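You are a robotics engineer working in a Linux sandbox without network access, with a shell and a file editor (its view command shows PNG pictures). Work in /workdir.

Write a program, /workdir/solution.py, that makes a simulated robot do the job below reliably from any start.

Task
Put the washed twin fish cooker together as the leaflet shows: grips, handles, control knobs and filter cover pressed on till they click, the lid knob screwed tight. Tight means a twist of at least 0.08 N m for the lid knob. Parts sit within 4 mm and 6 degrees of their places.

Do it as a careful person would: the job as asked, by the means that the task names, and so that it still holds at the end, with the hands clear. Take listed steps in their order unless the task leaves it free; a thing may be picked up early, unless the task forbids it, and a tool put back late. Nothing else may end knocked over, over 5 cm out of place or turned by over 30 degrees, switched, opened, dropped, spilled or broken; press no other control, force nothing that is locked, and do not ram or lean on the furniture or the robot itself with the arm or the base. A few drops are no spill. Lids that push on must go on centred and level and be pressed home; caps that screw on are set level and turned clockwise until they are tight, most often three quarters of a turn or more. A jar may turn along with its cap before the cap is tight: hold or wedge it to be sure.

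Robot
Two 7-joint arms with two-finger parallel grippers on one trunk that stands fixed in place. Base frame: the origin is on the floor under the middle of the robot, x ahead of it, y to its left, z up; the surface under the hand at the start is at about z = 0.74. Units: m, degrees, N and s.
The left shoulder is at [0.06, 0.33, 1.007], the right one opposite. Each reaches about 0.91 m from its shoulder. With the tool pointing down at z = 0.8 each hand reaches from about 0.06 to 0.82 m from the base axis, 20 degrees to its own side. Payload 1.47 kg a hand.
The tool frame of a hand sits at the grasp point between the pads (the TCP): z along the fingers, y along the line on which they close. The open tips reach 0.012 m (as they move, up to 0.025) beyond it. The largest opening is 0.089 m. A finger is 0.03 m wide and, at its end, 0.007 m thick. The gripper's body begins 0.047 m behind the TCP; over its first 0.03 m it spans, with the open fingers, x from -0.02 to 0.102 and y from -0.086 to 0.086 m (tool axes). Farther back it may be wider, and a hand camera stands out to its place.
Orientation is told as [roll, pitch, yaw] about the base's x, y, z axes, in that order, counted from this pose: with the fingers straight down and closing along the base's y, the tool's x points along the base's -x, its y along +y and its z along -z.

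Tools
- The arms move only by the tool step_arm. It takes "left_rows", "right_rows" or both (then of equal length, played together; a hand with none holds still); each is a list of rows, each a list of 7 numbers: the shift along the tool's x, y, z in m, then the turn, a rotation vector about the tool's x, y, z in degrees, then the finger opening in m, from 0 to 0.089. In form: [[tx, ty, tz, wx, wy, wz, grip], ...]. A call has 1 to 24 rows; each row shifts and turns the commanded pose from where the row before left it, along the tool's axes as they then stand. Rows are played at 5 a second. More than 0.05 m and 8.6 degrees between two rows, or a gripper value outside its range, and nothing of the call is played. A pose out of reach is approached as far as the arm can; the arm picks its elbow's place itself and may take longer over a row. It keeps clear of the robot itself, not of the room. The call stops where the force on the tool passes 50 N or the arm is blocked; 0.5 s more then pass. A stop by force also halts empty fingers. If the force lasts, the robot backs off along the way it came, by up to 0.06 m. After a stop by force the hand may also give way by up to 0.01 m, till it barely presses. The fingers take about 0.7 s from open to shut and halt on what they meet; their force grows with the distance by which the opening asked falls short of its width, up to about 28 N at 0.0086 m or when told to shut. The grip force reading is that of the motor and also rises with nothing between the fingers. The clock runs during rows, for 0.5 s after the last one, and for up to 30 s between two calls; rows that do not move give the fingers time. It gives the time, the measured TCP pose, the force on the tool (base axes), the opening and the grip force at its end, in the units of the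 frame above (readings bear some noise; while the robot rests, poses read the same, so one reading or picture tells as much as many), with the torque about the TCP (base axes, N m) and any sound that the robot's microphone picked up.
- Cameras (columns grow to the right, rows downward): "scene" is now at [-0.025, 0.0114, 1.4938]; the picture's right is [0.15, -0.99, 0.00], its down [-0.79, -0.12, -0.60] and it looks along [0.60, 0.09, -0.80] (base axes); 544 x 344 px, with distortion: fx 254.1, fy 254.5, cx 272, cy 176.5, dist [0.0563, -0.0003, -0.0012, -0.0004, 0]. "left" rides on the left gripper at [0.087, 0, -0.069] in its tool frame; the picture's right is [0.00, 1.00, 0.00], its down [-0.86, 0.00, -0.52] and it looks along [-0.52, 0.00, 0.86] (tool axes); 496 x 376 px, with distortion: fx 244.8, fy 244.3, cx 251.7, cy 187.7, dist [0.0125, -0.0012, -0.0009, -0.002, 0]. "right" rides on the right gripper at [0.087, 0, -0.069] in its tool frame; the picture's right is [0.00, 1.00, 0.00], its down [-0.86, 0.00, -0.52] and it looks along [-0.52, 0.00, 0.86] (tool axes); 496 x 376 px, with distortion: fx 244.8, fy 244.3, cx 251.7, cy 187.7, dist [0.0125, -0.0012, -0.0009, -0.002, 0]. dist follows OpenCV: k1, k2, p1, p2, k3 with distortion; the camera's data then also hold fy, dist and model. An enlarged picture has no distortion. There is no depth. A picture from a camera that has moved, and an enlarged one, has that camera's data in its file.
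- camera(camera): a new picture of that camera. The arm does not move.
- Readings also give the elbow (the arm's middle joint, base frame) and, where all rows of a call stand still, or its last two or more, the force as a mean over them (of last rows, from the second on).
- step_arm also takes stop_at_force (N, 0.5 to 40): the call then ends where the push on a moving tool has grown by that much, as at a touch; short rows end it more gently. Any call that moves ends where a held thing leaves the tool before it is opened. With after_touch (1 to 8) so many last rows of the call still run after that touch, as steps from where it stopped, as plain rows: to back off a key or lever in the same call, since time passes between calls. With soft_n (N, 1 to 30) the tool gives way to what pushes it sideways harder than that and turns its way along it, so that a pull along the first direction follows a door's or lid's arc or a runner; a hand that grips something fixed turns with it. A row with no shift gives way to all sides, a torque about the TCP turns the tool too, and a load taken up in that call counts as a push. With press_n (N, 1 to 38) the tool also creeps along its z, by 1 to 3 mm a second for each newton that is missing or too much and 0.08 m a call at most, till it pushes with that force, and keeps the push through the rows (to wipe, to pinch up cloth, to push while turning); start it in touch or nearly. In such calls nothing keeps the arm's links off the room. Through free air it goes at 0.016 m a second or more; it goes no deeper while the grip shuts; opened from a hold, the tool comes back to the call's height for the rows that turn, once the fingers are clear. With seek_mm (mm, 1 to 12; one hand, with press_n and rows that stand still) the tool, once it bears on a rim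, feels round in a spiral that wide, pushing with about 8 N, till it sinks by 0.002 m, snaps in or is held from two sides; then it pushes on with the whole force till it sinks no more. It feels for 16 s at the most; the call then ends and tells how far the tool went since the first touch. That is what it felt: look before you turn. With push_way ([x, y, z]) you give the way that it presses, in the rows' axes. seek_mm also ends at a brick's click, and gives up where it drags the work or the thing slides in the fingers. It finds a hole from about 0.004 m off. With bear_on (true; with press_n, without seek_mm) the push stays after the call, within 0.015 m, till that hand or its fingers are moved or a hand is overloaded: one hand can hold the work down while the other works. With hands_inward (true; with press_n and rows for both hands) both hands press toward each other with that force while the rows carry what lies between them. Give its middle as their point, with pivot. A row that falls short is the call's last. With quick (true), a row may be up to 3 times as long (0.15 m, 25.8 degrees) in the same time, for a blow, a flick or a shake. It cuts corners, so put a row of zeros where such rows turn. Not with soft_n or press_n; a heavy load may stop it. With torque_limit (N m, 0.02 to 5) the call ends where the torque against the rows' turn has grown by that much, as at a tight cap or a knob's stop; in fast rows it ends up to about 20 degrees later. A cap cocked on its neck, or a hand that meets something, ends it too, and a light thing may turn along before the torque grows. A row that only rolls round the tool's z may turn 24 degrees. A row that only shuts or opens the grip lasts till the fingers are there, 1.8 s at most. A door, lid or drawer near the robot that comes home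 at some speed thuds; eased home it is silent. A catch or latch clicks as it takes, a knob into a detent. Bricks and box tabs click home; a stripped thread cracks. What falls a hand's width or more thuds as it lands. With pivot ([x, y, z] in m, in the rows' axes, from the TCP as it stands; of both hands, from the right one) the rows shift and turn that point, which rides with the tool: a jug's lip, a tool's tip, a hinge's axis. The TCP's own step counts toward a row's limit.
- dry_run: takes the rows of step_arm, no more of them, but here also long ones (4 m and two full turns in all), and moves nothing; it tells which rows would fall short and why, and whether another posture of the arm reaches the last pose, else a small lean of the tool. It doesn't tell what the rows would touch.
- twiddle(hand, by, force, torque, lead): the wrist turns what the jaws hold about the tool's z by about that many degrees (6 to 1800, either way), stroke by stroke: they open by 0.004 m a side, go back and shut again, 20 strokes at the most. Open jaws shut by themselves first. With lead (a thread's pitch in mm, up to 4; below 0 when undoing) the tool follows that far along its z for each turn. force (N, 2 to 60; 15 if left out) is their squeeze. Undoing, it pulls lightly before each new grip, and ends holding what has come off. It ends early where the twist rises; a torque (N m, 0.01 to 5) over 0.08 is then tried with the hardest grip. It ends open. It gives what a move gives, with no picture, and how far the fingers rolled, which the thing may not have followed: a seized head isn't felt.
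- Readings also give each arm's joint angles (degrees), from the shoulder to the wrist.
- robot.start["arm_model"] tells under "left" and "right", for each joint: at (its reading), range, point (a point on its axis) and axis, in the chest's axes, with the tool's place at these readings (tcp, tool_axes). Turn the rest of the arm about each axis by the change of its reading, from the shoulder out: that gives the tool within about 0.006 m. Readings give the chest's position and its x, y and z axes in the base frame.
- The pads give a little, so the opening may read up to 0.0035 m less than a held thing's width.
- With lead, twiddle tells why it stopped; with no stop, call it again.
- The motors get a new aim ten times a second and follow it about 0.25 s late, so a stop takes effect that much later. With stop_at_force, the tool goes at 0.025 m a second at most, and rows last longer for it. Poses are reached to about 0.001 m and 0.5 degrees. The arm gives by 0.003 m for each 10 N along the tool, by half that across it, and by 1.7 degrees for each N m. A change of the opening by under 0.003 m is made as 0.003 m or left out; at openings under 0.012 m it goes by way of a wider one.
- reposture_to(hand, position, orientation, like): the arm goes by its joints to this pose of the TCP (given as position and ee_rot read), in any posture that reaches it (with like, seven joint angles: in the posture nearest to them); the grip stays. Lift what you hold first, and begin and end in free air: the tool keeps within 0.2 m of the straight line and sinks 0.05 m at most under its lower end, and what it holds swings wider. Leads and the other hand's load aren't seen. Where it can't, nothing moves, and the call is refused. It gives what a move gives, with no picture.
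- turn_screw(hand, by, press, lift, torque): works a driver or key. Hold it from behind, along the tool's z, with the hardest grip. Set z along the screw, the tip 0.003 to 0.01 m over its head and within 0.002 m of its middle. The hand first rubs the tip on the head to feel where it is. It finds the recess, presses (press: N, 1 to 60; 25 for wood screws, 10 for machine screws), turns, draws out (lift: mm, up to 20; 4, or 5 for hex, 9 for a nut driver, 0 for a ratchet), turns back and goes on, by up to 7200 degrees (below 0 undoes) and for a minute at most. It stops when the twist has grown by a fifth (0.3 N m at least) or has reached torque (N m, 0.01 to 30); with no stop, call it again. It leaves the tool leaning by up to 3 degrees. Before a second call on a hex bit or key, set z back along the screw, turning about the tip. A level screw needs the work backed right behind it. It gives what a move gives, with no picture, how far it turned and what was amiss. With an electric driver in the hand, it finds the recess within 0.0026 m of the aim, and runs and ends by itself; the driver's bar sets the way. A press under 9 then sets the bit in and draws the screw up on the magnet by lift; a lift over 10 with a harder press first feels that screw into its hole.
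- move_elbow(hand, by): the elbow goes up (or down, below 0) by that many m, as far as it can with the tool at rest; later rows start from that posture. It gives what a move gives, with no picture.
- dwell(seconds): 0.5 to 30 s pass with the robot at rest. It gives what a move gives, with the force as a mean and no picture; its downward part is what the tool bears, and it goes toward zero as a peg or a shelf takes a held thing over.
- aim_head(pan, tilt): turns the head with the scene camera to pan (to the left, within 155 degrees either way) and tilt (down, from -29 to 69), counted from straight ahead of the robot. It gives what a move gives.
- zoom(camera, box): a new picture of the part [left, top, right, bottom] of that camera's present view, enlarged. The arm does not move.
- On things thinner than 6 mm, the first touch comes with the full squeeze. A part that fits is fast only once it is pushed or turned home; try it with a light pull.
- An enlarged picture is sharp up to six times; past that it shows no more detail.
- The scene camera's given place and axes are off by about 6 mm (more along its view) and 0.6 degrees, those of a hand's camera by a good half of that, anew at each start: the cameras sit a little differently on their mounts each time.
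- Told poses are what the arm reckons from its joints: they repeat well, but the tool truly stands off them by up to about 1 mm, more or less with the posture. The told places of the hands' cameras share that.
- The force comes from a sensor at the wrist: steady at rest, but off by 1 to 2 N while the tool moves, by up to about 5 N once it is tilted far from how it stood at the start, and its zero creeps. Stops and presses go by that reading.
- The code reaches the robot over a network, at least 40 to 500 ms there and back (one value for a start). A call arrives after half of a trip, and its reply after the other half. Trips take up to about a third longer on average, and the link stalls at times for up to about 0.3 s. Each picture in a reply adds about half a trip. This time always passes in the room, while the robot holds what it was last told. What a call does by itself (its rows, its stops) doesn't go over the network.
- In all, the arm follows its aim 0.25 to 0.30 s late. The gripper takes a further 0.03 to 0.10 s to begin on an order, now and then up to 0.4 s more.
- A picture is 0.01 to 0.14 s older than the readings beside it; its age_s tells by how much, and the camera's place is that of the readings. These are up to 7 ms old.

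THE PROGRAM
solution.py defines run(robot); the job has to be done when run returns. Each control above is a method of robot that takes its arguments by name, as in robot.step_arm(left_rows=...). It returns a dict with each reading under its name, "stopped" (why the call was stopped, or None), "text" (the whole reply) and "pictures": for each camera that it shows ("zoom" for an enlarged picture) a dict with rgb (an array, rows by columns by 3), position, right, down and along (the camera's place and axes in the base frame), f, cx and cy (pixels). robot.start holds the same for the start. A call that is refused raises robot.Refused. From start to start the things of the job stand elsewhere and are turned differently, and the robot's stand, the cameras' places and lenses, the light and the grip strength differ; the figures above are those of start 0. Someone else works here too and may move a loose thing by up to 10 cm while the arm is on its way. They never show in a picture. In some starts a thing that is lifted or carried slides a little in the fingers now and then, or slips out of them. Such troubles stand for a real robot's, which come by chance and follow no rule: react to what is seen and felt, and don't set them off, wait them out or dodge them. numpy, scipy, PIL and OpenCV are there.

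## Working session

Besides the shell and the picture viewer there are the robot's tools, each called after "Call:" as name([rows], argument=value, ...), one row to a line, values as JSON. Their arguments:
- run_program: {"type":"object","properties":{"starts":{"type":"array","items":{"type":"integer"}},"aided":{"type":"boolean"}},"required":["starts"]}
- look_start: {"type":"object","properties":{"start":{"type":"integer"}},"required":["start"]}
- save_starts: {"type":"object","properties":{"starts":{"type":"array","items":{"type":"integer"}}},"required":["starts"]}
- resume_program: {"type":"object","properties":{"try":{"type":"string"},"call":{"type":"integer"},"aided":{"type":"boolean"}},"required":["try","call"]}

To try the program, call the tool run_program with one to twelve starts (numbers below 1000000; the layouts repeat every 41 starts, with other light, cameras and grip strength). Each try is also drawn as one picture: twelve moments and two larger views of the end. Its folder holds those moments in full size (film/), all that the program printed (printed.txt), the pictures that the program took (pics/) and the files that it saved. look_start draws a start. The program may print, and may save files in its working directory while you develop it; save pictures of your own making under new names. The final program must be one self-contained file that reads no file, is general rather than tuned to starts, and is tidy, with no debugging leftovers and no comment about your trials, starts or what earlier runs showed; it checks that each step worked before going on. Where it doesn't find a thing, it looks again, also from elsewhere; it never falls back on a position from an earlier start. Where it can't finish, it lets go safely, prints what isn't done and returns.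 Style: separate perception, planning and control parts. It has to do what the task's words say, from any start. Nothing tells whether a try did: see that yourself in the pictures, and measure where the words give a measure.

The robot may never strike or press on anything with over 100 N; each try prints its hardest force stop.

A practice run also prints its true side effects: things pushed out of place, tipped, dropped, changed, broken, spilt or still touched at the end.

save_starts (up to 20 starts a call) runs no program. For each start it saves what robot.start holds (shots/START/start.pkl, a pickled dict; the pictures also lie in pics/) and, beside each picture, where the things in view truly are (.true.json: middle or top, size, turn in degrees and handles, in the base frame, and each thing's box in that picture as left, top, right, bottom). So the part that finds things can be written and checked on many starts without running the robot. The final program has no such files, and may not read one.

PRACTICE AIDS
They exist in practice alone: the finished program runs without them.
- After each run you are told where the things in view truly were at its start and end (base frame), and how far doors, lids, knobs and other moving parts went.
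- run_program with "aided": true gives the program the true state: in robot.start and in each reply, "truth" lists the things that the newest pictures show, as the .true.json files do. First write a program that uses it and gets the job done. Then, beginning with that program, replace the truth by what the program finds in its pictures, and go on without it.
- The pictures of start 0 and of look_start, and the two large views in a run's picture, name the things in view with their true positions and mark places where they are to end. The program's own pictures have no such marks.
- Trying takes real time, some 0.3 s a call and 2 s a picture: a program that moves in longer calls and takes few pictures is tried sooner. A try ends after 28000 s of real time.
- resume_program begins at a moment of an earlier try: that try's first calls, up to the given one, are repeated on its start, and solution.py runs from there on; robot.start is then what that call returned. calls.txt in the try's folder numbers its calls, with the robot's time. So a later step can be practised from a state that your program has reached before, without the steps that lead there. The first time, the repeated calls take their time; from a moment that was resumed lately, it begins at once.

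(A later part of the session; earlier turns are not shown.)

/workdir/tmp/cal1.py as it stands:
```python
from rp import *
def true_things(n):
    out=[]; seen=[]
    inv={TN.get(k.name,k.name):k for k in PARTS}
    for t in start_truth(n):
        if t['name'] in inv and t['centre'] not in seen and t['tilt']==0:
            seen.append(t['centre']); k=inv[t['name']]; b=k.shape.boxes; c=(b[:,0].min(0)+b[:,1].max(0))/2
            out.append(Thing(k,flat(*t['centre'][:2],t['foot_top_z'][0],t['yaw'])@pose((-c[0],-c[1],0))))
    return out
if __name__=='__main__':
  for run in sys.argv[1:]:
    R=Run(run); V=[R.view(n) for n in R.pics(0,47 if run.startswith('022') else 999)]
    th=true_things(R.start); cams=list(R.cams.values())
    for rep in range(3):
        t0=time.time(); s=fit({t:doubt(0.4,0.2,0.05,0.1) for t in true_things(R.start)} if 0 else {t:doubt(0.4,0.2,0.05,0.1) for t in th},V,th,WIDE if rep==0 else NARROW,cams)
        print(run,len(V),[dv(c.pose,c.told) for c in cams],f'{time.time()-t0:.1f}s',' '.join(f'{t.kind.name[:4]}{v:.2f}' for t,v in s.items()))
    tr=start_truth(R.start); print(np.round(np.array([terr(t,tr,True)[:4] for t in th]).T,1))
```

```bash
cd /workdir; cat src/g_plan.py
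```

```text
@dataclass
class Leg:
    """A stretch of a route: tool poses and postures, gone through by rows or in a swing of the joints."""
    tools: np.ndarray
    joints: np.ndarray
    swing: bool = False


class Router:
    """Finds routes for a hand with a given opening and load, which is (boxes, pose in the tool's frame)."""

    MARGIN, TIGHT, ELBOW_MARGIN = 0.014, 0.002, 0.012
    SWING_HEIGHT, CEILING = 1.02, 1.16

    def __init__(self, arm, space, opening, load=None):
        self.arm, self.space, self.boxes, self.load = arm, space, gripper_boxes(opening), load
        self.pivot = apply(load[1], corners(load[0])).mean((0, 1)) if load else np.zeros(3)

    def clearance(self, tools, enough):
        result = self.space.clearance(tools, self.boxes, enough)
        return np.minimum(result, self.space.clearance(tools @ self.load[1], self.load[0], enough)) if self.load else result

    def elbow_room(self, joints):
        return self.space.distance(self.arm.balls(joints)).min(1) - Arm.BALL

    def _passable(self, joints, start):
        """Whether the arm keeps its limits and its distance, or at least gets no nearer to anything than it is."""
        room = min(self.ELBOW_MARGIN, self.elbow_room(start)[0] - 2 * MM)
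        return (self.arm.allows(joints) | ~self.arm.allows(start)).all() and self.elbow_room(joints).min() >= room

    def _glide(self, joints, tools, margin):
        if self.clearance(tools, max(margin, 0) + MM).min() < margin:
            return None
        postures = self.arm.track(joints, tools)
        arrives = gap(self.arm.tools(postures[-1])[0], tools[-1])[0] < 3 * MM
        return Leg(tools, postures) if arrives and self._passable(postures, joints) else None

    def _chain(self, joints, stretches):
        legs = []
        for tools, margin in stretches:
            leg = self._glide(legs[-1].joints[-1] if legs else joints, tools, margin)
            if leg is None:
                return None
            legs.append(leg)
        return legs

    def _margin_at(self, tool):
        return min(self.clearance(tool, self.MARGIN)[0] - 0.5 * MM, self.TIGHT)

    def reachable(self, tools, *ends):
        spare = min(0.012, *self.arm.solve(np.array(ends))[1]) - 1e-4
        return self.arm.within_reach(tools, self.pivot, spare)

    def straight(self, joints, start, goal):
        tools = np.array([*self.reachable(between(start, goal), start, goal)[:-1], goal])
        return self._chain(joints, [(tools, min(self._margin_at(start), self._margin_at(goal)))])

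    def _lift(self, start, goal, height, inset=0.0):
        """The tops over start and goal, and the stretches up from the one and down to the other.

        An inset moves the tops toward the robot's middle, away from the wall.
        """
        tops, ways = [], []
        for end in (start, goal):
            rise = max(height - end[2, 3], 0)
            knee = raised(end, min(rise, 0.07))
            tops.append(shifted(raised(end, rise), (0, -np.sign(end[1, 3]) * inset * (rise > 0.1), 0)))
            ways.append(np.array([end, *self.reachable([*between(end, knee), *between(knee, tops[-1])], start, goal)]))
        return tops, (ways[0][1:], self._margin_at(start)), (ways[1][::-1], self._margin_at(goal))

    def by_rows(self, joints, start, goal):
        """Up, across as low as it is safe, and down."""
        for height in np.arange(min(max(start[2, 3] + 0.02, goal[2, 3]), self.CEILING - MM), self.CEILING, 0.015):
            tops, up, down = self._lift(start, goal, height)
            across = self.reachable(self.arm.arc(*tops), start, goal)
            if self.clearance(across, self.MARGIN).min() >= self.MARGIN:
                return self._chain(joints, [up, (across, self.TIGHT), down])
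        return None

    def _swing(self, start, goal):
        joints = np.linspace(start, goal, int(np.abs(goal - start).max() / 4) + 2)
        tools = self.arm.tools(joints)
        gaps = self.clearance(tools, 2 * self.MARGIN)
        clear = gaps.min() >= max(min(gaps[0], gaps[-1]) - 3 * MM, self.TIGHT) and self._passable(joints, start)
        return Leg(tools, joints, True) if clear else None

    def by_swing(self, joints, start, goal):
        """Up, over by the joints, which sets the posture anew, and down."""
        for rise, inset in ((0, 0), (0, 0.12), (0.07, 0)):
            _, up, down = self._lift(start, goal, self.SWING_HEIGHT + rise, inset)
            first = self._chain(joints, [up])
            if first is None:
                continue
            risen = first[0].joints[-1]
            for swivel in self.arm.swivels:
                posture = self.arm.solve(down[0][0], swivel)[0][0]
                last = self.arm.allows(posture) and self._chain(posture, [down])
                if not last:
                    continue
                vias = [np.r_[via[:6], (risen[6] + posture[6]) / 2] for via in self.arm.vias]
                for stops in [[risen, posture]] + [[risen, via, posture] for via in vias]:
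                    swings = [self._swing(a, b) for a, b in itertools.pairwise(stops)]
                    if all(swings):
                        swings[-1].tools[-1] = down[0][0]
                        return first + swings + last
        return None

    def route(self, joints, start, goal):
        """The legs from start to goal, or None. The last leg comes down from above the goal."""
        distance, angle = gap(start, goal)
        sideways = np.linalg.norm((start - goal)[:2, 3])
        ways = [self.by_rows, self.by_swing] if self.load or distance < 0.1 else [self.by_swing, self.by_rows]
        if angle < 45 and sideways < 0.01 + 0.8 * abs(start[2, 3] - goal[2, 3]) and sideways < 0.08:
            ways.insert(0, self.straight)
        return next(filter(None, (way(joints, start, goal) for way in ways)), None)


@dataclass(eq=False)
class Grasp:
    """The tool's pose in a thing's frame. Askew pads don't lie flat on its faces."""
    hold: np.ndarray
    width: float
    cost: float
    pinch: Pinch
    askew: bool

    @property
    def seated(self):
        """The hold when the thing is in its seat."""
        return rolled_holds(self)[-1] if self.pinch.slant else self.hold


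@functools.cache
def grasps_of(kind):
    """All the ways to take a kind of thing by its pinches."""
    result, itself = [], Space([(kind.shape.boxes, np.eye(4))])
    for pinch in kind.pinches:
        frame = flat(*np.array(pinch.centre) * MM, pinch.yaw) @ pose(rotation=turn((1, 0, 0), pinch.slant))
        xs, zs = np.meshgrid(np.linspace(-0.45, 0.45, 7) * pinch.length, np.linspace(-0.48, 0.48, 20) * pinch.height)
        pitches = (0,) if pinch.slant else (-5, 5, *range(-180, 180, 10))
        for roll in (0,) if pinch.slant or pinch.length < 10 else (0, -12, 12):
            width = (pinch.width + pinch.height * np.sin(np.radians(abs(roll)))) * MM
            found = []
            for pitch, flip in itertools.product(pitches, (0, 180)):
                sine, cosine = np.sin(np.radians(pitch)), np.cos(np.radians(pitch))
                aside, ahead = xs * cosine - zs * sine, -xs * sine - zs * cosine
                tool = frame @ pose(rotation=turn((0, 1, 0), pitch) @ turn((1, 0, 0), roll) @ turn(UP, flip)) @ DOWN
                for bite in [7] if pinch.slant else np.arange(-12, max(ahead.max() + 2, 7), 2):
                    covered = ((np.abs(aside) < 15) & (ahead < bite)).mean()
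                    if covered > 0.25:
                        cost = 3 * (1 - covered) + 1.5 * bool(roll) + 0.02 * np.linalg.norm(
                            np.subtract(pinch.centre, kind.pinches[0].centre)[:2]) * (not pinch.slant)
                        found.append(Grasp(tool @ pose((0, 0, bite * MM - tip_reach(width))), width, cost, pinch, bool(roll)))
            gaps = itself.clearance([grasp.hold for grasp in found], gripper_boxes(width + 4 * MM), 2 * MM)
            result += [grasp for grasp, room in zip(found, gaps) if room > 1.2 * MM or pinch.slant]
    return result


def rolled_holds(grasp):
    """The holds that the tool passes through as it rolls a slanted pinch upright about the flange's edge."""
    edge = np.array([0, np.sign(grasp.pinch.centre[1]) * 103, 98]) * MM
    return np.array([about(edge, turn((1, 0, 0), -angle)) @ grasp.hold for angle in np.linspace(0, grasp.pinch.slant, 6)])


@dataclass
class Transfer:
    """A plan to take a thing with a hand and to set it down in a place, or to pass it to the other hand."""
    hand: object
    grasp: Grasp
    opening: float
    place: np.ndarray
    final: bool = False
    taken_by: Grasp = None


class Planner:
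    """Chooses hands, grasps and places from what is known of the scene."""

    HOVER = 0.045

    def __init__(self, scene, hands):
        self.scene, self.hands = scene, hands

    def other(self, hand):
        return self.hands[self.hands[0] is hand]

    def bodies(self, hand, without=None, parked=True):
        """What is in a hand's way, with the other arm parked or as it is."""
        result = [(thing.boxes, thing.pose) for thing in self.scene.parts + self.scene.fixtures
                  if not thing.borne_by([without])]
        result += [(np.array([[(-0.06, -0.06, -0.4), (0.06, 0.06, 0.07)]]), pose(each.arm.shoulder)) for each in self.hands]
        other = self.other(hand)
        joints = other.arm.solve(other.home)[0] if parked else other.joints
        balls = other.arm.balls(joints)[0]
        return result + [(np.stack([balls - 0.05, balls + 0.05], 1), np.eye(4)),
                         (gripper_boxes(other.width), other.home if parked else other.pose)]

    def router(self, hand):
        load = hand.load and (hand.load.boxes, hand.load.offset)
        return Router(hand.arm, Space(self.bodies(hand, hand.load, False)), hand.width, load)

    def rate(self, hand, thing, place, grasps, rise=0.01, holds=None):
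        """What each grasp costs with the thing in a place (inf if it won't do), and the best opening for it."""
        tools = place @ np.reshape([grasp.hold for grasp in grasps] if holds is None else holds, (-1, 4, 4))
        costs, openings = np.full(len(grasps), np.inf), np.zeros(len(grasps))
        tilts = np.degrees(np.arccos(np.clip(-tools[:, 2, 2], -1, 1)))
        usable = np.flatnonzero(tilts < 76)
        if not len(usable):
            return costs, openings
        lifted = tools[usable].copy()
        lifted[:, 2, 3] += rise
        joints, slacks = hand.arm.solve(lifted)
        costs[usable] = np.where(hand.arm.allows(joints) & (slacks > 3 * MM), (tilts[usable] / 30) ** 2
                                 + ramp(slacks, 0.02, 0) + 1.5 * ramp(np.abs(joints[:, 6]), 120, 167), np.inf)
        bodies = self.bodies(hand, thing)
        around, with_thing = Space(bodies), Space(bodies + [(thing.boxes, place)])
        widths = np.array([grasp.width for grasp in grasps])
        for width in set(widths):
            group = np.flatnonzero(np.isfinite(costs) & (widths == width))
            if len(group):
                shut = around.clearance(tools[group], gripper_boxes(width), 3 * MM)
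                costs[group] += np.where(shut > 1.2 * MM, ramp(shut, 3 * MM, 0) * 2, np.inf)
            group = group[np.isfinite(costs[group])]
            if len(group):
                choices = np.unique(np.minimum(width + np.array([5, 8, 13, 22]) * MM, WIDEST))
                way_in = tools[group, None] @ np.array([pose((0, 0, -back)) for back in (0, 0.02, self.HOVER)])
                gaps = np.array([with_thing.clearance(way_in, gripper_boxes(opening), 6 * MM).reshape(-1, 3).min(1)
                                 for opening in choices])
                best = (np.minimum(gaps, 3 * MM) + 0.3 * gaps + 0.01 * choices[:, None]).argmax(0)
                room, openings[group] = gaps[best, np.arange(len(group))], choices[best]
                costs[group] += np.where(room > 1.2 * MM, ramp(room, 3 * MM, 0) * 2
                                         + ramp(openings[group] - width, 13 * MM, 3 * MM), np.inf)
        usable = np.flatnonzero(np.isfinite(costs))
        if len(usable):
            room = around.distance(hand.arm.balls(hand.arm.solve(tools[usable])[0])).min(1) - Arm.BALL
            costs[usable] += np.where(room > Router.ELBOW_MARGIN, ramp(room, 0.04, 0), np.inf)
        return costs, openings

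    def picks(self, hand, thing, grasps):
        """The grasps that can take the thing where it lies, as (cost, grasp, opening), the best first."""
        costs, openings = self.rate(hand, thing, thing.pose, grasps)
        costs = costs + [grasp.cost + thing.failures(grasp) for grasp in grasps]
        return [(costs[i], grasps[i], openings[i]) for i in np.argsort(costs) if np.isfinite(costs[i])]

    def seatings(self, thing, step, seat):
        """The ways in which the assembling hand can set the thing on its seat, as (cost, grasp, place)."""
        grasps = [grasp for grasp in grasps_of(thing.kind) if not grasp.askew
                  and (step.joint == RESTS or grasp.pinch.centre == thing.kind.pinches[0].centre)
                  and (step.joint != SCREWS or grasp.hold[2, 2] < -0.999)]
        holds = [grasp.seated for grasp in grasps]
        hand, result = self.hands[0], []
        for yaw in np.arange(0, 360, max(thing.kind.period, 60)):
            place = raised(seat, step.drop * MM) @ flat(0, 0, 0, yaw)
            costs = self.rate(hand, thing, place, grasps, step.hover, holds)[0]
            if thing.kind is POT:
                costs += self.rate(hand, thing, raised(place, step.hover), grasps, 0.07)[0] / 4
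            result += [(cost, grasp, place) for cost, grasp in zip(costs, grasps) if np.isfinite(cost)]
        return sorted(result, key=lambda way: way[0] + way[1].cost)

    def can_carry(self, hand, thing, grasp, place):
        """Whether there are routes to the thing and, with it, on to the place."""
        space, start = Space(self.bodies(hand, thing)), thing.pose @ grasp.hold
        router = Router(hand.arm, space, grasp.width, (thing.boxes, inverse(grasp.hold)))
        if thing.base is hand:
            return router.route(hand.joints, start, place @ grasp.hold)
        hover = start @ pose((0, 0, -self.HOVER))
        legs = Router(hand.arm, Space(self.bodies(hand)), min(grasp.width + 0.022, WIDEST)).route(
            hand.arm.solve(hand.home)[0][0], hand.home, hover)
        return legs and router.route(hand.arm.track(legs[-1].joints[-1], between(hover, start))[-1], start, place @ grasp.hold)

    def direct(self, thing, step, seatings, choosy):
        """A transfer by the assembling hand from where the thing lies to its seat. A choosy one shuns awkward grasps."""
        hand, limit = self.hands[0], 1.5 * seatings[0][0] + seatings[0][1].cost + (3 if choosy else np.inf)
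        picks = {grasp: (cost, opening) for cost, grasp, opening in self.picks(hand, thing, list({way[1]: 0 for way in seatings}))}
        ways = [(picks[grasp][0] + 1.5 * cost, grasp, place) for cost, grasp, place in seatings if grasp in picks]
        for cost, grasp, place in sorted(ways, key=lambda way: way[0])[:12]:
            if cost < limit and self.can_carry(hand, thing, grasp, raised(place, step.hover)):
                return Transfer(hand, grasp, picks[grasp][1], place, final=True)
        return None

    def spots(self, hand, thing, rest):
        """Free places on the table within the reach of this hand and the assembling one, the best first."""
        reaches = [self.hands[0].arm.shoulder[:2], hand.arm.shoulder[:2]]
        grid = [point for point in itertools.product(np.arange(0.2, 0.76, 0.025), np.arange(-0.4, 0.9, 0.025))
                if all(0.26 < np.linalg.norm(point - shoulder) < 0.7 for shoulder in reaches)]
        places = np.array([flat(x, y, MAT_TOP, 0) for x, y in grid])[:, None] @ np.array(
            [flat(0, 0, 0, yaw) for yaw in range(0, 360, 30)])
        points = apply(rest, corners(thing.boxes).reshape(-1, 3))
        places, outline = places.reshape(-1, 4, 4), np.array([[points.min(0), points.max(0)]])
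        standing = Space([(other.boxes, other.pose) for other in self.scene.parts + self.scene.fixtures
                          if not other.borne_by([thing]) and other.corners[:, 2].max() > MAT_TOP + 4 * MM])
        room = standing.clearance(places, outline, 0.05)
        feet = corners(outline)[0] @ places[:, :3, :3].transpose(0, 2, 1) + places[:, None, :3, 3]
        free = (room > 0.012) & self.scene.on_table(feet, 0.015).all(1)
        places, room = places[free], room[free]
        if not len(places):
            return places
        places[:, 2, 3], even = self.scene.floors(places, outline + 0.01 * np.array([[-1], [1]]))
        places = places @ rest
        costs = (3 * np.linalg.norm(places[:, :2, 3] - thing.middle[:2], axis=1) + 2 * ramp(room, 0.05, 0.01)
                 + ~even * 0.15 / np.ptp(outline[..., :2]) - 0.08 * (places[:, :3, :3] * thing.pose[:3, :3]).sum((1, 2))
                 + sum(2 * ramp(np.linalg.norm(places[:, :2, 3] - shoulder, axis=1), 0.58, 0.7) for shoulder in reaches))
        return places[np.argsort(costs)]

    def staging(self, hand, thing, picks, rest, onward, leads_on=lambda: True):
        """A transfer that lays the thing down in the given rest where the assembling hand has an onward grasp."""
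        picks = [pick for pick in picks if (rest @ pick[1].hold)[2, 2] < -0.3][:80]
        grasps, tries = [pick[1] for pick in picks], 0
        for place in self.spots(hand, thing, rest)[:500] if picks else ():
            costs = self.rate(hand, thing, place, grasps)[0] + [pick[0] for pick in picks]
            if not np.isfinite(costs.min()) or self.rate(self.hands[0], thing, place, onward)[0].min() > 2.5:
                continue
            _, grasp, opening = picks[costs.argmin()]
            if self.can_carry(hand, thing, grasp, raised(place, 0.02)):
                with thing.supposed_at(place):
                    if leads_on():
                        return Transfer(hand, grasp, opening, place)
            tries += 1
            if tries > 25:
                break
        return None

    def standing(self, hand, thing, picks, step, seatings):
        """A transfer that stands the thing upright where the assembling hand can take it to its seat."""
        return self.staging(hand, thing, picks, np.eye(4), list({way[1]: 0 for way in seatings})[:30],
                            lambda: self.direct(thing, step, seatings, True))

    def shifting(self, hand, thing, picks):
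        """A transfer that lays a toppled thing where it can be taken from its top."""
        rest = pose(-UP * (corners(thing.boxes) @ thing.pose[2, :3]).min(), thing.pose[:3, :3])
        onward = [grasp for grasp in grasps_of(thing.kind) if grasp.hold[2, 2] < -0.75 and (rest @ grasp.hold)[2, 2] < -0.7]
        return self.staging(hand, thing, picks, rest, onward) if onward and tilt_of(rest) > 30 else None

    def passing(self, giver, thing, picks):
        """A transfer that holds an overturned thing out to the other hand, which takes it from its top."""
        taker = self.other(giver)
        takes = sorted((grasp for grasp in grasps_of(thing.kind) if grasp.hold[2, 2] < -0.98 and not grasp.askew),
                       key=lambda grasp: grasp.cost + 40 * grasp.hold[2, 2])
        across = unit(taker.arm.shoulder - giver.arm.shoulder)
        meeting = (giver.arm.shoulder + taker.arm.shoulder) / 2 + (0.42, 0, 0.07)
        for _, grasp, opening in picks[:30]:
            giving = Space([(gripper_boxes(width), grasp.hold) for width in (grasp.width, grasp.width + 0.012)])
            fitting = [take for take in takes if min(giving.clearance(take.hold, gripper_boxes(width), 4 * MM)[0]
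                                                     for width in (take.width, take.width + 0.012)) > 3 * MM]
            for take, spin in itertools.product(fitting[:4], range(0, 360, 30)):
                line = unit(grasp.hold[:3, 2] - take.hold[:3, 2])
                rotation = turn(across, spin) @ Rotation.align_vectors([across], [line])[0].as_matrix()
                place = pose(meeting, rotation)
                if all(self.can_pose(hand, thing, place @ hold @ pose((0, 0, -back)))
                       for hand, hold in ((giver, grasp.hold), (taker, take.hold)) for back in (0, 0.1)):
                    if self.can_carry(giver, thing, grasp, place):
                        return Transfer(giver, grasp, opening, place, taken_by=take)
        return None

    def can_pose(self, hand, thing, tool):
        joints, slack = hand.arm.solve(tool)
        router = Router(hand.arm, Space(self.bodies(hand, thing)), WIDEST)
        return (slack[0] > 0.02 and hand.arm.allows(joints)[0] and abs(joints[0, 6]) < 130
                and router.clearance(tool, 0.03)[0] > 0.025 and router.elbow_room(joints)[0] > 0.025)

    def transfer(self, thing, step, seat, choosy):
        """The next transfer that brings the thing to its seat, or nearer to it."""
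        seatings = self.seatings(thing, step, seat)
        if not seatings:
            raise Setback(f"the seat of the {thing.kind.name} is out of reach")
        plan = None if choosy and tilt_of(thing.pose) > 5 else self.direct(thing, step, seatings, choosy)
        if plan:
            return plan
        options = [(hand, picks) for hand in self.hands if (picks := self.picks(hand, thing, grasps_of(thing.kind)))]
        options.sort(key=lambda option: option[1][0][0])
        for hand, picks in options:
            plan = plan or self.standing(hand, thing, picks, step, seatings)
        plan = plan or self.direct(thing, step, seatings, False)
        for way, (hand, picks) in itertools.product((self.shifting, self.passing), options):
            plan = plan or way(hand, thing, picks)
        if plan is None:
            raise Setback(f"no hand can take the {thing.kind.name} where it lies")
        return plan
```

```bash
cd /workdir; cat tmp/ed.py tmp/tr.py tmp/rp.py devhooks.py build.py dev.py
```

```text
import re,os
os.chdir('/workdir/src')
F={f[0]:f for f in os.listdir('.') if f.endswith('.py')}
def sub(k,old,new):
    s=open(F[k]).read(); assert s.count(old)==1,(k,s.count(old),old); open(F[k],'w').write(s.replace(old,new))
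def fn(k,name,new):
    """replace a function / method ('Class.name' or 'name'); new='' deletes it"""
    s=open(F[k]).read(); start=0; ind=''
    if '.' in name:
        c,name=name.split('.'); start=re.search(rf'^class {c}\b',s,re.M).start(); ind='    '
    m=re.compile(rf'^{ind}(@[^\n]*\n{ind})?(def|class) {name}\b.*?(?=^{ind}\S|^\S|\Z)',re.S|re.M).search(s,start); assert m,(k,name)
    old=m.group(0); tail=old[len(old.rstrip('\n')):]
    open(F[k],'w').write(s[:m.start()]+(new.strip('\n')+tail if new else '')+s[m.end():])
"""tr.py RUN a b [pattern]: compact trace"""
import sys,re; sys.path.insert(0,'/workdir'); import dev
a,b=int(sys.argv[2]),int(sys.argv[3]); pat=sys.argv[4] if len(sys.argv)>4 else ''
for l in open(dev.folder(sys.argv[1])+'/trace.txt'):
    m=re.match(r'\s*(\d+)\s+(\d+) (.*)',l)
    if not m: print(l.rstrip()[:160]); continue
    n=int(m[1]); t=m[3]
    if not a<=n<=b or not re.search(pat,t) or (not pat and ('sight' in t or "'press_n': 1}" in t and 'heard' not in t)): continue
    t=re.sub(r'stopped in row \d+ \(\w+ hand\): ','',t); t=re.sub(r'the force on the tool changed.*?("|$)','TOUCH',t).replace('the left tool went since the first touch','went').replace('step_arm','')
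    t=re.sub(r'-0\.0\b','0',t); t=re.sub(r'(?<![\d.])0\.0\b','0',t); t=re.sub(r'-0(?![.\d])','0',t); t=re.sub(r'(?<!\d)0\.(\d)',r'.\1',t); t=re.sub(r' +',' ',t)
    print(n,t[:170])
"""replay helpers: views of a run by call number, snapshots, overlays"""
import sys,time,json,glob,pickle; sys.path.insert(0,'/workdir'); sys.path.insert(0,'/workdir/tmp')
import dev
exec(dev.source('h'))
KINDS={k.name:k for k in PARTS+[TABLE,WIDE_MAT,NARROW_MAT,LEAFLET,WALL,UNSEEN,STAND]}
TN={'housing':'fish cooker housing','pot':'enamel oil pot','heater':'heater unit','guard':'element guard','basket':'small fry basket','lid':'fish cooker lid','red knob':'red heat knob','white knob':'white timer knob','handle':'basket handle'}
def tool_of(st,h): return pose(st[h+'_position'],Rotation.from_euler('xyz',st[h+'_ee_rot'],degrees=True).as_matrix())@DOWN
def mmv(v,d=1): return '('+' '.join(f'{x/MM:.{d}f}' for x in v)+')'
def ps(p,d=0): return f"{mmv(p[:3,3],d)}y{yaw_of(p):.{d}f}t{tilt_of(p):.{d}f}"
def dv(a,b,frame=None):
    d=difference(a,b); R=np.eye(3) if frame is None else frame[:3,:3].T
    return mmv(R@d[:3])+'['+' '.join(f'{x:.1f}' for x in np.degrees(R@d[3:]))+']'
def start_truth(n):
    out=[]
    for f in sorted(glob.glob(f'/workdir/shots/{n%41}/pics/*.true.json')): out+=json.load(open(f))['things']
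    return out
def terr(th,truth,num=False):
    c=[t for t in truth if t['name']==TN.get(th.kind.name,th.kind.name)]
    if not c: return None if num else ''
    b=th.boxes; m=apply(th.pose,(b[:,0].min(0)+b[:,1].max(0))/2)
    t=min(c,key=lambda t:np.linalg.norm(m-t['centre']))
    if num: return np.r_[(m-t['centre'])/MM,wrapped(yaw_of(th.pose)-t['yaw'],max(th.kind.period,1)),tilt_of(th.pose)-t['tilt']]
    return f"ERR{mmv(m-t['centre'],1)}y{wrapped(yaw_of(th.pose)-t['yaw'],max(th.kind.period,1)):.1f}t{tilt_of(th.pose):.0f}/{t['tilt']}"
class Run:
    def __init__(s,run,origin=None):
        s.dir=dev.folder(run); s.C=dev.calls(run,False); s.start=int(s.dir.split('start')[-1].split('_')[0])
        st=(dev.calls(origin,False) if origin else s.C)[0][2]; P={k:s.dec(p) for k,p in st['pictures'].items()}
        s.cams={h:Camera(P[h],tool_of(st,h)) for h in('left','right')}; s.first=P; s.looks=[]
        for c in s.cams.values(): c.told=c.pose
        try:
            with open(s.dir+'/looks.pkl','rb') as f:
                while True: s.looks.append(pickle.load(f))
        except (EOFError,FileNotFoundError): pass
    def dec(s,p): return {**p,'rgb':cv2.imdecode(p['png'],1)}
    def readings(s,n):
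        while 'left_position' not in s.C[n][2]: n-=1
        return s.C[n][2]
    def truth(s,n):
        t=s.C[n][2].get('truth') or []
        return t.get('things',[]) if isinstance(t,dict) else t
    def pics(s,a=0,b=10**9,side=None): return [n for n,(k,kw,r) in enumerate(s.C) if k in('camera','zoom') and a<=n<=b and kw['camera']!='scene' and side in(None,kw['camera'])]
    def view(s,n):
        k,kw,r=s.C[n]; h=kw['camera']; p=s.dec(list(r['pictures'].values())[0])
        if h=='scene': return View(p,Camera(p,np.eye(4)),np.eye(4))
        cam=s.cams[h]; T=tool_of(s.readings(n),h); w=s.readings(n)[h+'_gripper_width']
        v=View(p,cam,T,[(gripper_boxes(w)[:9],T)]); v.n=n; v.side=h; v.width=w; return v
    def state(s,k): return pickle.load(open(f'{s.dir}/state_{k}.pkl','rb'))
    def scene(s,sn,mounts=True):
        al=[Thing(KINDS[n],p) for n,p,b,st in sn['things']]
        for t,(n,p,b,st) in zip(al,sn['things']): t.seat=st; t.attach(None if b is None else al[b])
        sc=Scene(); sc.parts,sc.fixtures=al[:sn['n']],al[sn['n']:]
        if mounts:
            for h,m in zip(('left','right'),sn['mounts']): s.cams[h].pose=m
        return sc
    def look(s,n): return [l for l in s.looks if l[1]<=n][-1]
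def overlay(view,things,scale=1,gamma=0.7,reach=1.0,only=None,dot=5):
    im=((view.rgb[...,::-1]/255.)**gamma*255).astype('u1')
    if scale!=1: im=cv2.resize(im,None,fx=scale,fy=scale,interpolation=cv2.INTER_CUBIC)
    im=np.ascontiguousarray(im)
    for t in only or things:
        e=Edges(t,view,things)
        if len(e.local)<1: continue
        pts,g,o,tr=e.measure(reach*MM)
        for p,k in zip(view.project(pts)[0],tr):
            q=(p+0.5)*scale-0.5; cv2.circle(im,(int(q[0]*8),int(q[1]*8)),dot,(0,255,0) if k>0.3 else (0,0,255),-1,cv2.LINE_AA,3)
    return im
def tile(ims,cols,name='tmp/m.png'):
    h=max(i.shape[0] for i in ims); w=max(i.shape[1] for i in ims); rows=-(-len(ims)//cols); out=np.zeros((rows*h,cols*w,3),'u1')
    for k,i in enumerate(ims): out[k//cols*h:k//cols*h+i.shape[0],k%cols*w:k%cols*w+i.shape[1]]=i
    cv2.imwrite('/workdir/'+name,out)
import sys,time,pickle,traceback; sys.path.insert(0,'/workdir')
import dev
KINDS={k.name:k for k in PARTS+[TABLE,WIDE_MAT,NARROW_MAT,LEAFLET,WALL,UNSEEN,STAND]}
TN={'housing':'fish cooker housing','pot':'enamel oil pot','heater':'heater unit','guard':'element guard','basket':'small fry basket','lid':'fish cooker lid','red knob':'red heat knob','white knob':'white timer knob','handle':'basket handle'}
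class D: rec=None; crew=None; fitter=None; log=None; looks=None; truth=[]; t0=time.time()
def T(*a):
    D.log.write(f"{D.rec._n-1:4d} {D.crew.link.readings.get('clock',0) if D.crew else 0:5.0f} "+' '.join(str(x) for x in a)+'\n'); D.log.flush()
def mmv(v,d=1): return '('+' '.join(f'{x/MM:.{d}f}' for x in v)+')'
def ps(p): return f"{mmv(p[:3,3],0)}y{yaw_of(p):.0f}t{tilt_of(p):.0f}"
def dv(a,b,frame=None):
    d=difference(a,b); R=np.eye(3) if frame is None else frame[:3,:3].T
    return mmv(R@d[:3])+'['+' '.join(f'{x:.1f}' for x in np.degrees(R@d[3:]))+']'
def terr(th):
    c=[t for t in D.truth if t['name']==TN.get(th.kind.name,th.kind.name)]
    if not c: return ''
    b=th.boxes; m=apply(th.pose,(b[:,0].min(0)+b[:,1].max(0))/2)
    t=min(c,key=lambda t:np.linalg.norm(m-t['centre']))
    return f"ERR{mmv(m-t['centre'],0)}y{wrapped(yaw_of(th.pose)-t['yaw'],max(th.kind.period,1)):.0f}t{tilt_of(th.pose):.0f}/{t['tilt']}"
def snap():
    c=D.crew; al=c.scene.parts+c.scene.fixtures
    return dict(things=[(t.kind.name,t.pose,al.index(t.base) if isinstance(t.base,Thing) else None,t.seat) for t in al],n=len(c.scene.parts),
        mounts=[h.camera.pose for h in (c.left,c.right)],told=D.told,open=[h.opening for h in (c.left,c.right)],mounted=[al.index(t) for t in D.fitter.mounted] if D.fitter else [])
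def keep(tag,views): pickle.dump((tag,D.rec._n-1,[(getattr(v,'n',0),getattr(v,'side','scene'),getattr(v,'width',0)) for v in views],snap()),D.looks); D.looks.flush()
def hook(cls,name):
    def deco(f):
        old=getattr(cls,name); setattr(cls,name,lambda self,*a,**k:f(old,self,*a,**k))
    return deco
@hook(Link,'picture')
def _(old,self,*a):
    p=old(self,*a); t=D.rec.last.get('truth') or []; D.truth=t.get('things',[]) if isinstance(t,dict) else t; return p
@hook(Link,'call')
def _(old,self,tool,**k):
    r=old(self,tool,**k)
    ex=[l[:150] for l in r['text'].split('\n') if not l.startswith(('left_','right_','chest','head','clock','stops so','left joints','right joints'))]
    h=D.crew.right if 'right_rows' in k or k.get('hand')=='right' else D.crew.left
    o={a:b for a,b in k.items() if a in('press_n','seek_mm','by')}
    if ex or o: T('   >',tool,o or '',mmv(h.pose[:3,3]),'F',h.read('wrist_force').tolist(),'w',round(h.width/MM,1),ex)
    return r
@hook(Hand,'look')
def _(old,self,*a):
    v=old(self,*a); v.n=D.rec._n-1; v.side=self.side; v.width=self.width; return v
@hook(Scene,'measure')
def _(old,self,thing,views,*a):
    b=thing.pose; s=old(self,thing,views,*a); T('  measure',thing.kind.name,f'{s:.2f}',ps(thing.pose),dv(thing.pose,b),terr(thing)); keep('measure '+thing.kind.name,views); return s
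@hook(Scene,'sight')
def _(old,self,kind,*a,**k):
    t=time.time(); r=old(self,kind,*a,**k); T('  sight',kind.name,f'{r[1]:.2f}',r[0] and ps(r[0].pose),f'{time.time()-t:.1f}s'); return r
@hook(Scene,'gauge')
def _(old,self,t,views):
    b=t.pose; s=old(self,t,views); par=t.base if isinstance(t.base,Thing) else self.all(HOUSING)[0]
    T('  gauge',f"{t.kind.name} {s:.2f} {dv(t.pose,b)}{terr(t)}",*(['seat',dv(t.pose,par.pose@t.seat,par.pose)] if t.seat is not None else [])); keep('gauge '+t.kind.name,views); return s
@hook(Scene,'gauge_load')
def _(old,self,hand,views):
    t=hand.load; b=t.pose; r=old(self,hand,views); T('  load',f'{r:.2f}',dv(t.pose,b,hand.pose),terr(t)); keep('load '+t.kind.name,views); return r
@hook(Planner,'transfer')
def _(old,self,thing,*a):
    t=time.time(); p=old(self,thing,*a); u=thing.pose@p.grasp.hold
    T(' plan',p.hand.side,'FINAL' if p.final else 'pass' if p.taken_by else 'stage','hold',ps(p.grasp.hold),'tilt',round(180-tilt_of(u)),f'open {p.opening/MM:.0f}/{p.grasp.width/MM:.0f}','to',ps(p.place),f'{time.time()-t:.1f}s'); return p
@hook(Fitter,'is_in')
def _(old,self,plan,thing,step,base):
    r=old(self,plan,thing,step,base); T('  landed',r,dv(thing.pose,base.pose@thing.seat,base.pose)); return r
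@hook(Hand,'hold')
def _(old,self,thing):
    old(self,thing)
    if thing: T('  gripped',f'{self.width/MM:.1f}',self.read('finger_force'),self.read('wrist_force').tolist())
@hook(Lookout,'calibrate')
def _(old,self,views):
    old(self,views)
    for h,t in zip(self.crew.planner.hands,D.told): T(' mount',h.side,dv(h.camera.pose,t))
@hook(Fitter,'mount')
def _(old,self,step):
    k=len(self.mounted); D.fitter=self
    if k>=int(OPTS.get('upto',99)): raise Setback('dev stop')
    T('STEP',k,step.part.name,f'real {time.time()-D.t0:.0f}s'); pickle.dump(snap(),open(f'state_{k}.pkl','wb')); old(self,step)
def _init(self,*a):
    Exception.__init__(self,*a); T('SETBACK',str(a[0])[:200]); D.setbacks.append(f'{len(D.fitter.mounted) if D.fitter else -1}:{str(a[0])[:50]}')
Setback.__init__=_init
@hook(Crew,'__init__')
def _(old,self,robot):
    if 'resume' in OPTS:
        now=robot.start; robot.start=dev.calls(OPTS.get('origin',OPTS['resume']))[0][2]
    old(self,robot); D.crew=self; D.told=[h.camera.pose for h in (self.left,self.right)]
    if 'resume' in OPTS:
        s=pickle.load(open(dev.folder(OPTS['resume'])+f"/state_{OPTS['step']}.pkl",'rb')); D.state=s
        self.link.readings=now if 'left_position' in now else robot.dwell(seconds=0.5)
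        al=[Thing(KINDS[n],p) for n,p,b,st in s['things']]
        for t,(n,p,b,st) in zip(al,s['things']): t.seat=st; t.attach(None if b is None else al[b])
        self.scene.parts,self.scene.fixtures=al[:s['n']],al[s['n']:]; D.mounted=[al[i] for i in s['mounted']]
        for h,m,o in zip((self.left,self.right),s['mounts'],s['open']): h.camera.pose=m; h.opening=o
if 'resume' in OPTS:
    Lookout.survey=lambda self:None
    @hook(Fitter,'__init__')
    def _(old,self,*a): old(self,*a); self.mounted=D.mounted
    @hook(Fitter,'mount')
    def _(old,self,step):
        if [s is step for s in STEPS].index(True)>=int(OPTS['step']): old(self,step)
_run=run
def run(robot):
    D.rec=dev.Recorder(robot); D.log=open('trace.txt','w'); D.looks=open('looks.pkl','wb'); D.setbacks=[]; D.t0=time.time(); D.crew=D.fitter=None
    try: _run(D.rec)
    except Exception: T(traceback.format_exc()); print(traceback.format_exc()[-500:])
    T('END',f'real {time.time()-D.t0:.0f}s'); print(f'real {time.time()-D.t0:.0f}s',D.setbacks[:8])
    pickle.dump(snap(),open('state_end.pkl','wb'))
"""python3 build.py [dev [key=value ...] | final]"""
import sys, dev
src=dev.source()
if len(sys.argv)>1 and sys.argv[1]=='dev':
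    opts=dict(a.split('=') for a in sys.argv[2:])
    src+=f"\n\nOPTS={opts!r}\n"+open('/workdir/devhooks.py').read()
open('/workdir/solution.py','w').write(src)
compile(src,'solution.py','exec'); print(len(src.split('\n')),'lines')
"""dev helpers: load the pieces, record a run"""
import sys, glob, pickle, time, os
sys.path.insert(0,'/workdir')
def source(upto='z'):
    return ''.join(open(f).read() for f in sorted(glob.glob('/workdir/src/*.py')) if os.path.basename(f)[0]<=upto)
class Recorder:
    """wraps the robot; logs calls and replies; pictures as png bytes"""
    def __init__(s,robot):
        import cv2,numpy as np
        s._r=robot; s.Refused=robot.Refused; s.start=robot.start; s._f=open('calls.pkl','wb'); s._n=0; s._put('start',{},robot.start)
    def _put(s,name,kw,r):
        import cv2,numpy as np
        s.last=r; r=dict(r)
        if r.get('pictures'):
            r['pictures']={k:{**{a:b for a,b in p.items() if a!='rgb'},'png':cv2.imencode('.png',np.asarray(p['rgb']),[cv2.IMWRITE_PNG_COMPRESSION,1])[1]} for k,p in r['pictures'].items()}
        pickle.dump((name,kw,r),s._f); s._f.flush(); s._n+=1
    def __getattr__(s,name):
        def call(**kw):
            try: r=getattr(s._r,name)(**kw)
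            except s._r.Refused as e:
                s._put(name,kw,{'refused':str(e)}); raise
            s._put(name,kw,r); return r
        return call
def folder(run): return sorted(glob.glob(f'/workdir/runs/{run}')+glob.glob(f'/workdir/runs/{run}_*'))[0]
def calls(run,decode=True):
    import cv2
    d=folder(run); out=[]
    with open(d+'/calls.pkl','rb') as f:
        while True:
            try: c=pickle.load(f)
            except EOFError: break
            if decode:
                for p in (c[2].get('pictures') or {}).values(): p['rgb']=cv2.imdecode(p.pop('png'),1)
            out.append(c)
    return out
```

```bash
cd /workdir; grep -n "^def \|^class \|    def " src/a_geometry.py src/f_arm.py | cut -d: -f3-; head -40 src/a_geometry.py; cat tmp/df4.py; cat tmp/dims.py
```

```text
def pose(position=(0, 0, 0), rotation=np.eye(3)):
def turn(axis, degrees):
def flat(x, y, z, yaw=0.0):
def inverse(p):
def apply(p, points):
def shifted(p, shift):
def raised(p, height):
def nudged(p, step):
def difference(a, b):
def unit(v):
def dot(a, b):
def heading(v):
def yaw_of(p):
def tilt_of(p):
def wrapped(degrees, period=360):
def stood(p, axis):
def gap(a, b):
def alike(a, b, distance, angle):
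def about(point, rotation):
def between(a, b, shift=0.015, angle=5.0):
class Space:
    def __init__(self, bodies):
    def clearance(self, poses, boxes, enough):
    def distance(self, points):
class Setback(Exception):
def signed_angle(a, b, axis):
class Arm:
    def __init__(self, start, side, swivels):
    def links(self, joints):
    def tools(self, joints):
    def balls(self, joints):
    def allows(self, joints):
    def track(self, joints, tools):
    def solve(self, tools, swivel=None):
    def _roll_axis(direction, hinge, link):
    def facing_out(self, position, lean=0.0, spin=0.0):
    def arc(self, start, goal):
    def within_reach(self, tools, pivot, spare):
            def leant(angle):
"""Assembles the twin fish cooker in the order of its leaflet.

Parts of this file: geometry, models of the things, perception, planning, control, the job.
Lengths are in m and angles in degrees, except in the models, which are written in mm.
"""
import contextlib
import copy
import functools
import itertools
import re
from dataclasses import dataclass

import cv2
import numpy as np
from scipy import fft
from scipy.linalg import block_diag
from scipy.spatial.transform import Rotation

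# ======================================================================================
# Geometry: poses are 4 x 4 matrices
# ======================================================================================

MM = 0.001
UP = np.array([0.0, 0.0, 1.0])


def pose(position=(0, 0, 0), rotation=np.eye(3)):
    result = np.eye(4)
    result[:3, :3], result[:3, 3] = rotation, position
    return result


def turn(axis, degrees):
    """The rotation matrix about an axis."""
    return Rotation.from_rotvec(unit(np.asarray(axis, float)) * np.radians(degrees)).as_matrix()


def flat(x, y, z, yaw=0.0):
    """An upright pose."""
    return pose((x, y, z), turn(UP, yaw))
from dims import *
R=Run('023'); R.scene(R.state(1)); c=R.cams['left']; c.told=c.pose
G=[truth_group(R,n,kinds=[RED_KNOB,WHITE_KNOB]) for n in (261,262,265,303,304,307,300,332)]
G=[g for g in G if g[2]]
val=dimfit(G,[RED_KNOB,WHITE_KNOB],(1.5,1.5,1,1,0.7,0.7,0.5,0.5),sd=1.0); pickle.dump(val,open('val.pkl','wb'))
ims=[]
for (v,),th,ds in G:
    if v.n not in (265,307,332,300): continue
    k=min(ds,key=lambda t:np.linalg.norm(t.middle-v.eye)); print(v.n,terr(k,R.truth(v.n)))
    p=v.project(k.middle)[0]; r=v.f/np.linalg.norm(k.middle-v.eye)*0.026; sc=400/(2*r)
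    im=overlay(v,th,sc,only=[k],dot=10,reach=0.5); im=cv2.copyMakeBorder(im,300,300,300,300,0); c=(p*sc+300).astype(int); ims.append(im[c[1]-200:c[1]+200,c[0]-200:c[0]+200])
tile(ims,2)
"""fits the float literals (>=2, tied by value) of the shape functions in src/c_parts.py"""
from cal1 import *
import rp,re as _re
SRC=open('/workdir/src/c_parts.py').read()
FN={FINGERS:('fingers_shape',''),HOUSING:('housing_shape',''),POT:('pot_shape',''),HEATER:('heater_shape',''),LID:('lid_shape',''),GUARD:('guard_shape',''),BASKET:('basket_shape',''),HANDLE:('handle_shape',''),GRIP:('grip_shape',''),COVER:('cover_shape',''),CUP:('cup_shape',''),GREASE_FILTER:('filter_shape','LIGHT'),CHARCOAL_FILTER:('filter_shape','DARK'),RED_KNOB:('knob_shape','RED'),WHITE_KNOB:('knob_shape','LIGHT'),LID_KNOB:('lid_knob_shape','')}
LIT=_re.compile(r'(?<!slot - )(?<![\w.])(\d+\.\d+)')
def text(fn): return _re.search(rf'def {fn}\(.*?return s\n',SRC,_re.S).group(0)
def params(fn): return [x for x in dict.fromkeys(LIT.findall(text(fn))) if float(x)>=2]
def build(kind,val):
    fn,arg=FN[kind]; ns=dict(vars(rp)); exec(LIT.sub(lambda m:repr(float(val.get((fn,m.group(1)),m.group(1)))),text(fn)),ns); return eval(f'{fn}({arg})',ns)
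def shot_views(run,idx=None):
    S=pickle.load(open(f'/workdir/runs/{run}/shots.pkl','rb')); cams={}; V=[]
    for i,c in enumerate(S):
        h=c['cam']
        if h not in cams:
            cams[h]=Camera(c,tool_of(c['st'],h)); cams[h].told=cams[h].pose; cams[h].told[:3,3]=(0.08655,0,-0.0691)
        if idx is None or i in idx:
            T=camera_pose(c)@inverse(cams[h].told); v=View(c,cams[h],T,[(gripper_boxes(c['st'][h+'_gripper_width'])[:9],T)]); v.n=i; v.truth=c['truth']; V.append(v)
    return V,cams
class IdxEdges(Edges):
    def __init__(s,thing,view,others):
        sh=thing.kind.shape; full=sh.rows; sh.rows=np.c_[full,np.arange(len(full))]; place=thing.pose
        rows,points,across,shades=showing_edges(sh,apply(inverse(place),view.eye)); sh.rows=full
        keep=view.shows(apply(place,points),[o for o in others if o is not thing])
        s.thing,s.view=thing,view; s.local,s.along,s.across,s.shades=points[keep],rows[keep,3:6],across[keep],shades[keep]; s.idx=rows[keep,15].astype(int)
def dimfit(groups,kinds,reaches=(2,2,1.5,1.5,1,1,0.8,0.8),far=0.42,sd=1.5,quiet=False):
    """groups: (views, things, doubts)"""
    P=[(fn,p) for fn in dict.fromkeys(FN[k][0] for k in kinds) for p in params(fn)]; p0=np.array([float(p) for _,p in P])
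    doubts={t:d for g in groups for t,d in g[2].items()}; cams=list(dict.fromkeys(v.camera for g in groups for v in g[0]))
    spots={}; 
    for g in groups:
        for v in g[0]: v.spot=spots.setdefault((id(v.camera),*np.round(v.carrier[:3,3]/0.002)),None) or spots.__setitem__((id(v.camera),*np.round(v.carrier[:3,3]/0.002)),v) or v
    vs=list(dict.fromkeys(v.spot for g in groups for v in g[0]))
    un=[*doubts,*cams,*vs]; col={u:np.arange(6*i,6*i+6) for i,u in enumerate(un)}; n0=6*len(un)
    prior=block_diag(*doubts.values(),*[doubt(3,3,0.4,0.4)]*len(cams),*[doubt(0.35,0.35,0.05,0.05)]*len(vs),np.eye(len(P))/sd**2)
    st={t:t.pose for t in doubts}; x=np.zeros(len(prior))
    for c in cams: x[col[c]]=difference(c.pose,c.told)
    for reach in reaches:
        val=dict(zip(P,p0+x[n0:])); der={}
        for k in kinds:
            k.shape=build(k,val); ix=[i for i,p in enumerate(P) if p[0]==FN[k][0]]; D=[]
            for i in ix:
                r=build(k,val|{P[i]:val[P[i]]+1e-4}).rows
                D.append((r-k.shape.rows)[:,[0,1,2,12]]/1e-4 if r.shape==k.shape.rows.shape else np.zeros((len(k.shape.rows),4)))
            der[k]=(np.array(ix,int)+n0,np.array(D).reshape(len(ix),len(k.shape.rows),4))
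        H=prior.copy(); b=-prior@x; stats={}
        for views,things,ds in groups:
            for v in views:
                v.place(x[col[v.spot]])
                for t in things:
                    be=t.borne_by(ds)
                    if not be or np.linalg.norm(t.middle-v.eye)>far: continue
                    e=IdxEdges(t,v,things)
                    if len(e.local)<5: continue
                    pts,g,o,tr=e.measure(reach*MM); Jv=-np.c_[g,np.cross(pts-v.eye,g)]
                    J=[np.c_[g,np.cross(pts-be.pose[:3,3],g)],Jv,(Jv.reshape(-1,3)@v.carrier[:3,:3]).reshape(-1,6)]; ix=[col[be],col[v.spot],col[v.camera]]
                    if t.kind in der:
                        gl=g@t.pose[:3,:3]; gl=np.c_[gl,(gl*e.across).sum(1)]; J.append((der[t.kind][1][:,e.idx]*gl).sum(2).T); ix.append(der[t.kind][0])
                    J=np.hstack(J); ix=np.concatenate(ix); w=tr*(0.4 if v.whole else 1)
                    H[np.ix_(ix,ix)]+=J.T@(J*w[:,None]); b[ix]+=J.T@(w*o); stats.setdefault(t.kind.name,[]).append(tr)
        x+=np.linalg.solve(H,b)
        for t in doubts: t.pose=nudged(st[t],x[col[t]])
        for c in cams: c.pose=nudged(c.told,x[col[c]])
    for g in groups:
        for v in g[0]: v.place(x[col[v.spot]])
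    err=np.sqrt(np.diag(np.linalg.inv(H)))[n0:]; val=dict(zip(P,p0+x[n0:]))
    for k in kinds: k.shape=build(k,val)
    for fn in dict.fromkeys(f for f,_ in P): print(fn,' '.join(f"{p[1]}>{val[p]:.1f}{'?'*int(min(e/0.3,3))}" for p,e in zip(P,err) if p[0]==fn))
    print([dv(c.pose,c.told) for c in cams]); print({k[:6]:round(np.concatenate(v).mean(),2).item() for k,v in stats.items()})
    return val
def write(val):
    s=open('/workdir/src/c_parts.py').read()
    for fn in dict.fromkeys(f for f,_ in val):
        old=text(fn); new=LIT.sub(lambda m:f'{val[fn,m.group(1)]:.1f}' if (fn,m.group(1)) in val else m.group(1),old); assert old in s; s=s.replace(old,new)
    open('/workdir/src/c_parts.py','w').write(s)
def on_floor(th): return {t:doubt(1.5,0.1,0.03,0.7) for t in th}
def from_truth(T):
    inv={TN.get(k.name,k.name):k for k in PARTS}; out=[]
    for t in (T['things'] if isinstance(T,dict) else T):
        if t['name'] in inv and t['tilt']==0:
            k=inv[t['name']]; b=k.shape.boxes; c=(b[:,0].min(0)+b[:,1].max(0))/2
            out.append(Thing(k,flat(*t['centre'][:2],t['foot_top_z'][0],t['yaw'])@pose((-c[0],-c[1],0))))
    return out
def truth_group(R,n,cam=None,kinds=None):
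    sn=([l for l in R.looks if any(v[0]==n for v in l[2])] or [R.look(n)])[-1][3]; S=R.scene(sn,False); v=R.view(n); ds={}
    if cam: v.camera=cam; v.place()
    for t in S.parts: t.attach(None)
    for t in S.parts:
        c=[x for x in R.truth(n) if x['name']==TN.get(t.kind.name,t.kind.name)]
        if not c: continue
        b=t.boxes; m=(b[:,0].min(0)+b[:,1].max(0))/2; x=min(c,key=lambda x:np.linalg.norm(apply(t.pose,m)-x['centre']))
        if x['tilt']==0 and np.linalg.norm(apply(t.pose,m)-x['centre'])<0.012 and (kinds is None or t.kind in kinds):
            t.pose=flat(*x['centre'][:2],x['foot_top_z'][0],x['yaw'])@pose((-m[0],-m[1],0)); ds[t]=doubt(0.6,0.1 if x['foot_top_z'][0]<0.749 else 0.4,0.03 if x['foot_top_z'][0]<0.749 else 0.3,0.3)
    return [v],S.parts,ds
```

```bash
cd /workdir; cat solution.py | tail -50; ls runs
```

```text
        thing.offset = thing.seat
        support = self.lookout.track(hand, thing, [hand.look(np.vstack([base.corners, thing.corners]))])
        if step.joint == RESTS and (support < 0.15 or not alike(thing.offset, thing.seat, 8 * MM, 8)):
            thing.attach(None)
            raise Setback(f"the {thing.kind.name} doesn't sit in its seat")


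def run(robot):
    crew = Crew(robot)
    lookout = Lookout(crew)
    fitter = Fitter(crew, lookout)
    try:
        lookout.survey()
        for step in STEPS:
            fitter.mount(step)
    except (Setback, robot.Refused) as trouble:
        fitter.recover()
        print(f"Stopped: {trouble}. Not mounted:", ", ".join(step.part.name for step in STEPS[len(fitter.mounted):]))
    for hand in (crew.left, crew.right):
        with contextlib.suppress(Setback):
            crew.park(hand)

def run(robot):
    crew=Crew(robot); h=crew.left; L=Lookout(crew); L.find_table()
    crew.scene.fixtures=[t for t in crew.scene.fixtures if t.kind is not UNSEEN]
    h.grip(0)
    def P(tag):
        r=crew.link.readings; print(tag,np.round((h.pose[:3,3]-base[:3,3])*1000,1).tolist(),r['left_wrist_force'],r.get('left_mean force'),(r['stopped'] or '')[:60])
    for xy in ((0.40,0.22),(0.70,0.45)):
        top=h.arm.facing_out(np.array([*xy,0.80]),0)
        crew.go(h,raised(top,0.15)); h.move(top)
        down=[0,0,1]
        def touch():
            g=globals()
            h.move(top); h.move(raised(top,-0.05),CREEP,stop_at_force=4); g['base']=h.pose
        def up(tag):
            h.play([[0,0,-0.01,0,0,0]]*3+[[0]*6]); P(tag+' up30')
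        g=globals()
        touch(); base=g['base']
        z=[np.zeros(6)]
        h.play(z*4,press_n=24,soft_n=2); P('A press'); crew.link.call('dwell',seconds=0.5); P(' dwell'); up(' ')
        touch(); base=g['base']; h.play(z*4,press_n=24,soft_n=2); P('B press'); crew.link.call('move_elbow',hand='left',by=0.001); P(' elbow'); up(' ')
        touch(); base=g['base']; h.play([[0,0,0.0015,0,0,0]]*20,stop_at_force=24); P('F rows'); up(' ')
        touch(); base=g['base']; h.play([[0,0,0.0015,0,0,0]]*20,stop_at_force=24,soft_n=2); P('G rows soft'); up(' ')
        touch(); base=g['base']; h.play(z*4,press_n=24); P('H press'); h.play(z*6,press_n=1); P(' relax'); up(' ')
        for lean in (0.15,0.3):
            touch(); base=g['base']; way=unit(h.pose[:3,:3].T@(-UP+lean*unit((h.arm.shoulder-h.pose[:3,3])*(1,1,0))))
            h.play(z*4,press_n=24,push_way=way.tolist()); P(f'I lean{lean}'); h.play(z*6,press_n=1,push_way=way.tolist()); P(' relax'); up(' ')
        touch(); base=g['base']; h.play(z*4,press_n=24,soft_n=2); P('C press'); goal=raised(h.pose,0.03); h.swing(goal,h.arm.track(h.joints,between(h.pose,goal))[-1]); P(' swing'); up(' ')
        h.move(raised(top,0.15))
002_start1
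003_start0
004_start0
005_start0
006_start0
007_start0
008_start4
009_start0
010_start0
011_start0
012_start0
013_start0
014_start0
015_start0
016_start0
017_start0
018_start0
019_start12
019_start7
020_start0
020_start1
020_start2
020_start3
020_start4
020_start5
020_start6
020_start7
020_start8
020_start9
021_start12
022_start0
023_start0
024_start0
024_start4
025_start4
```

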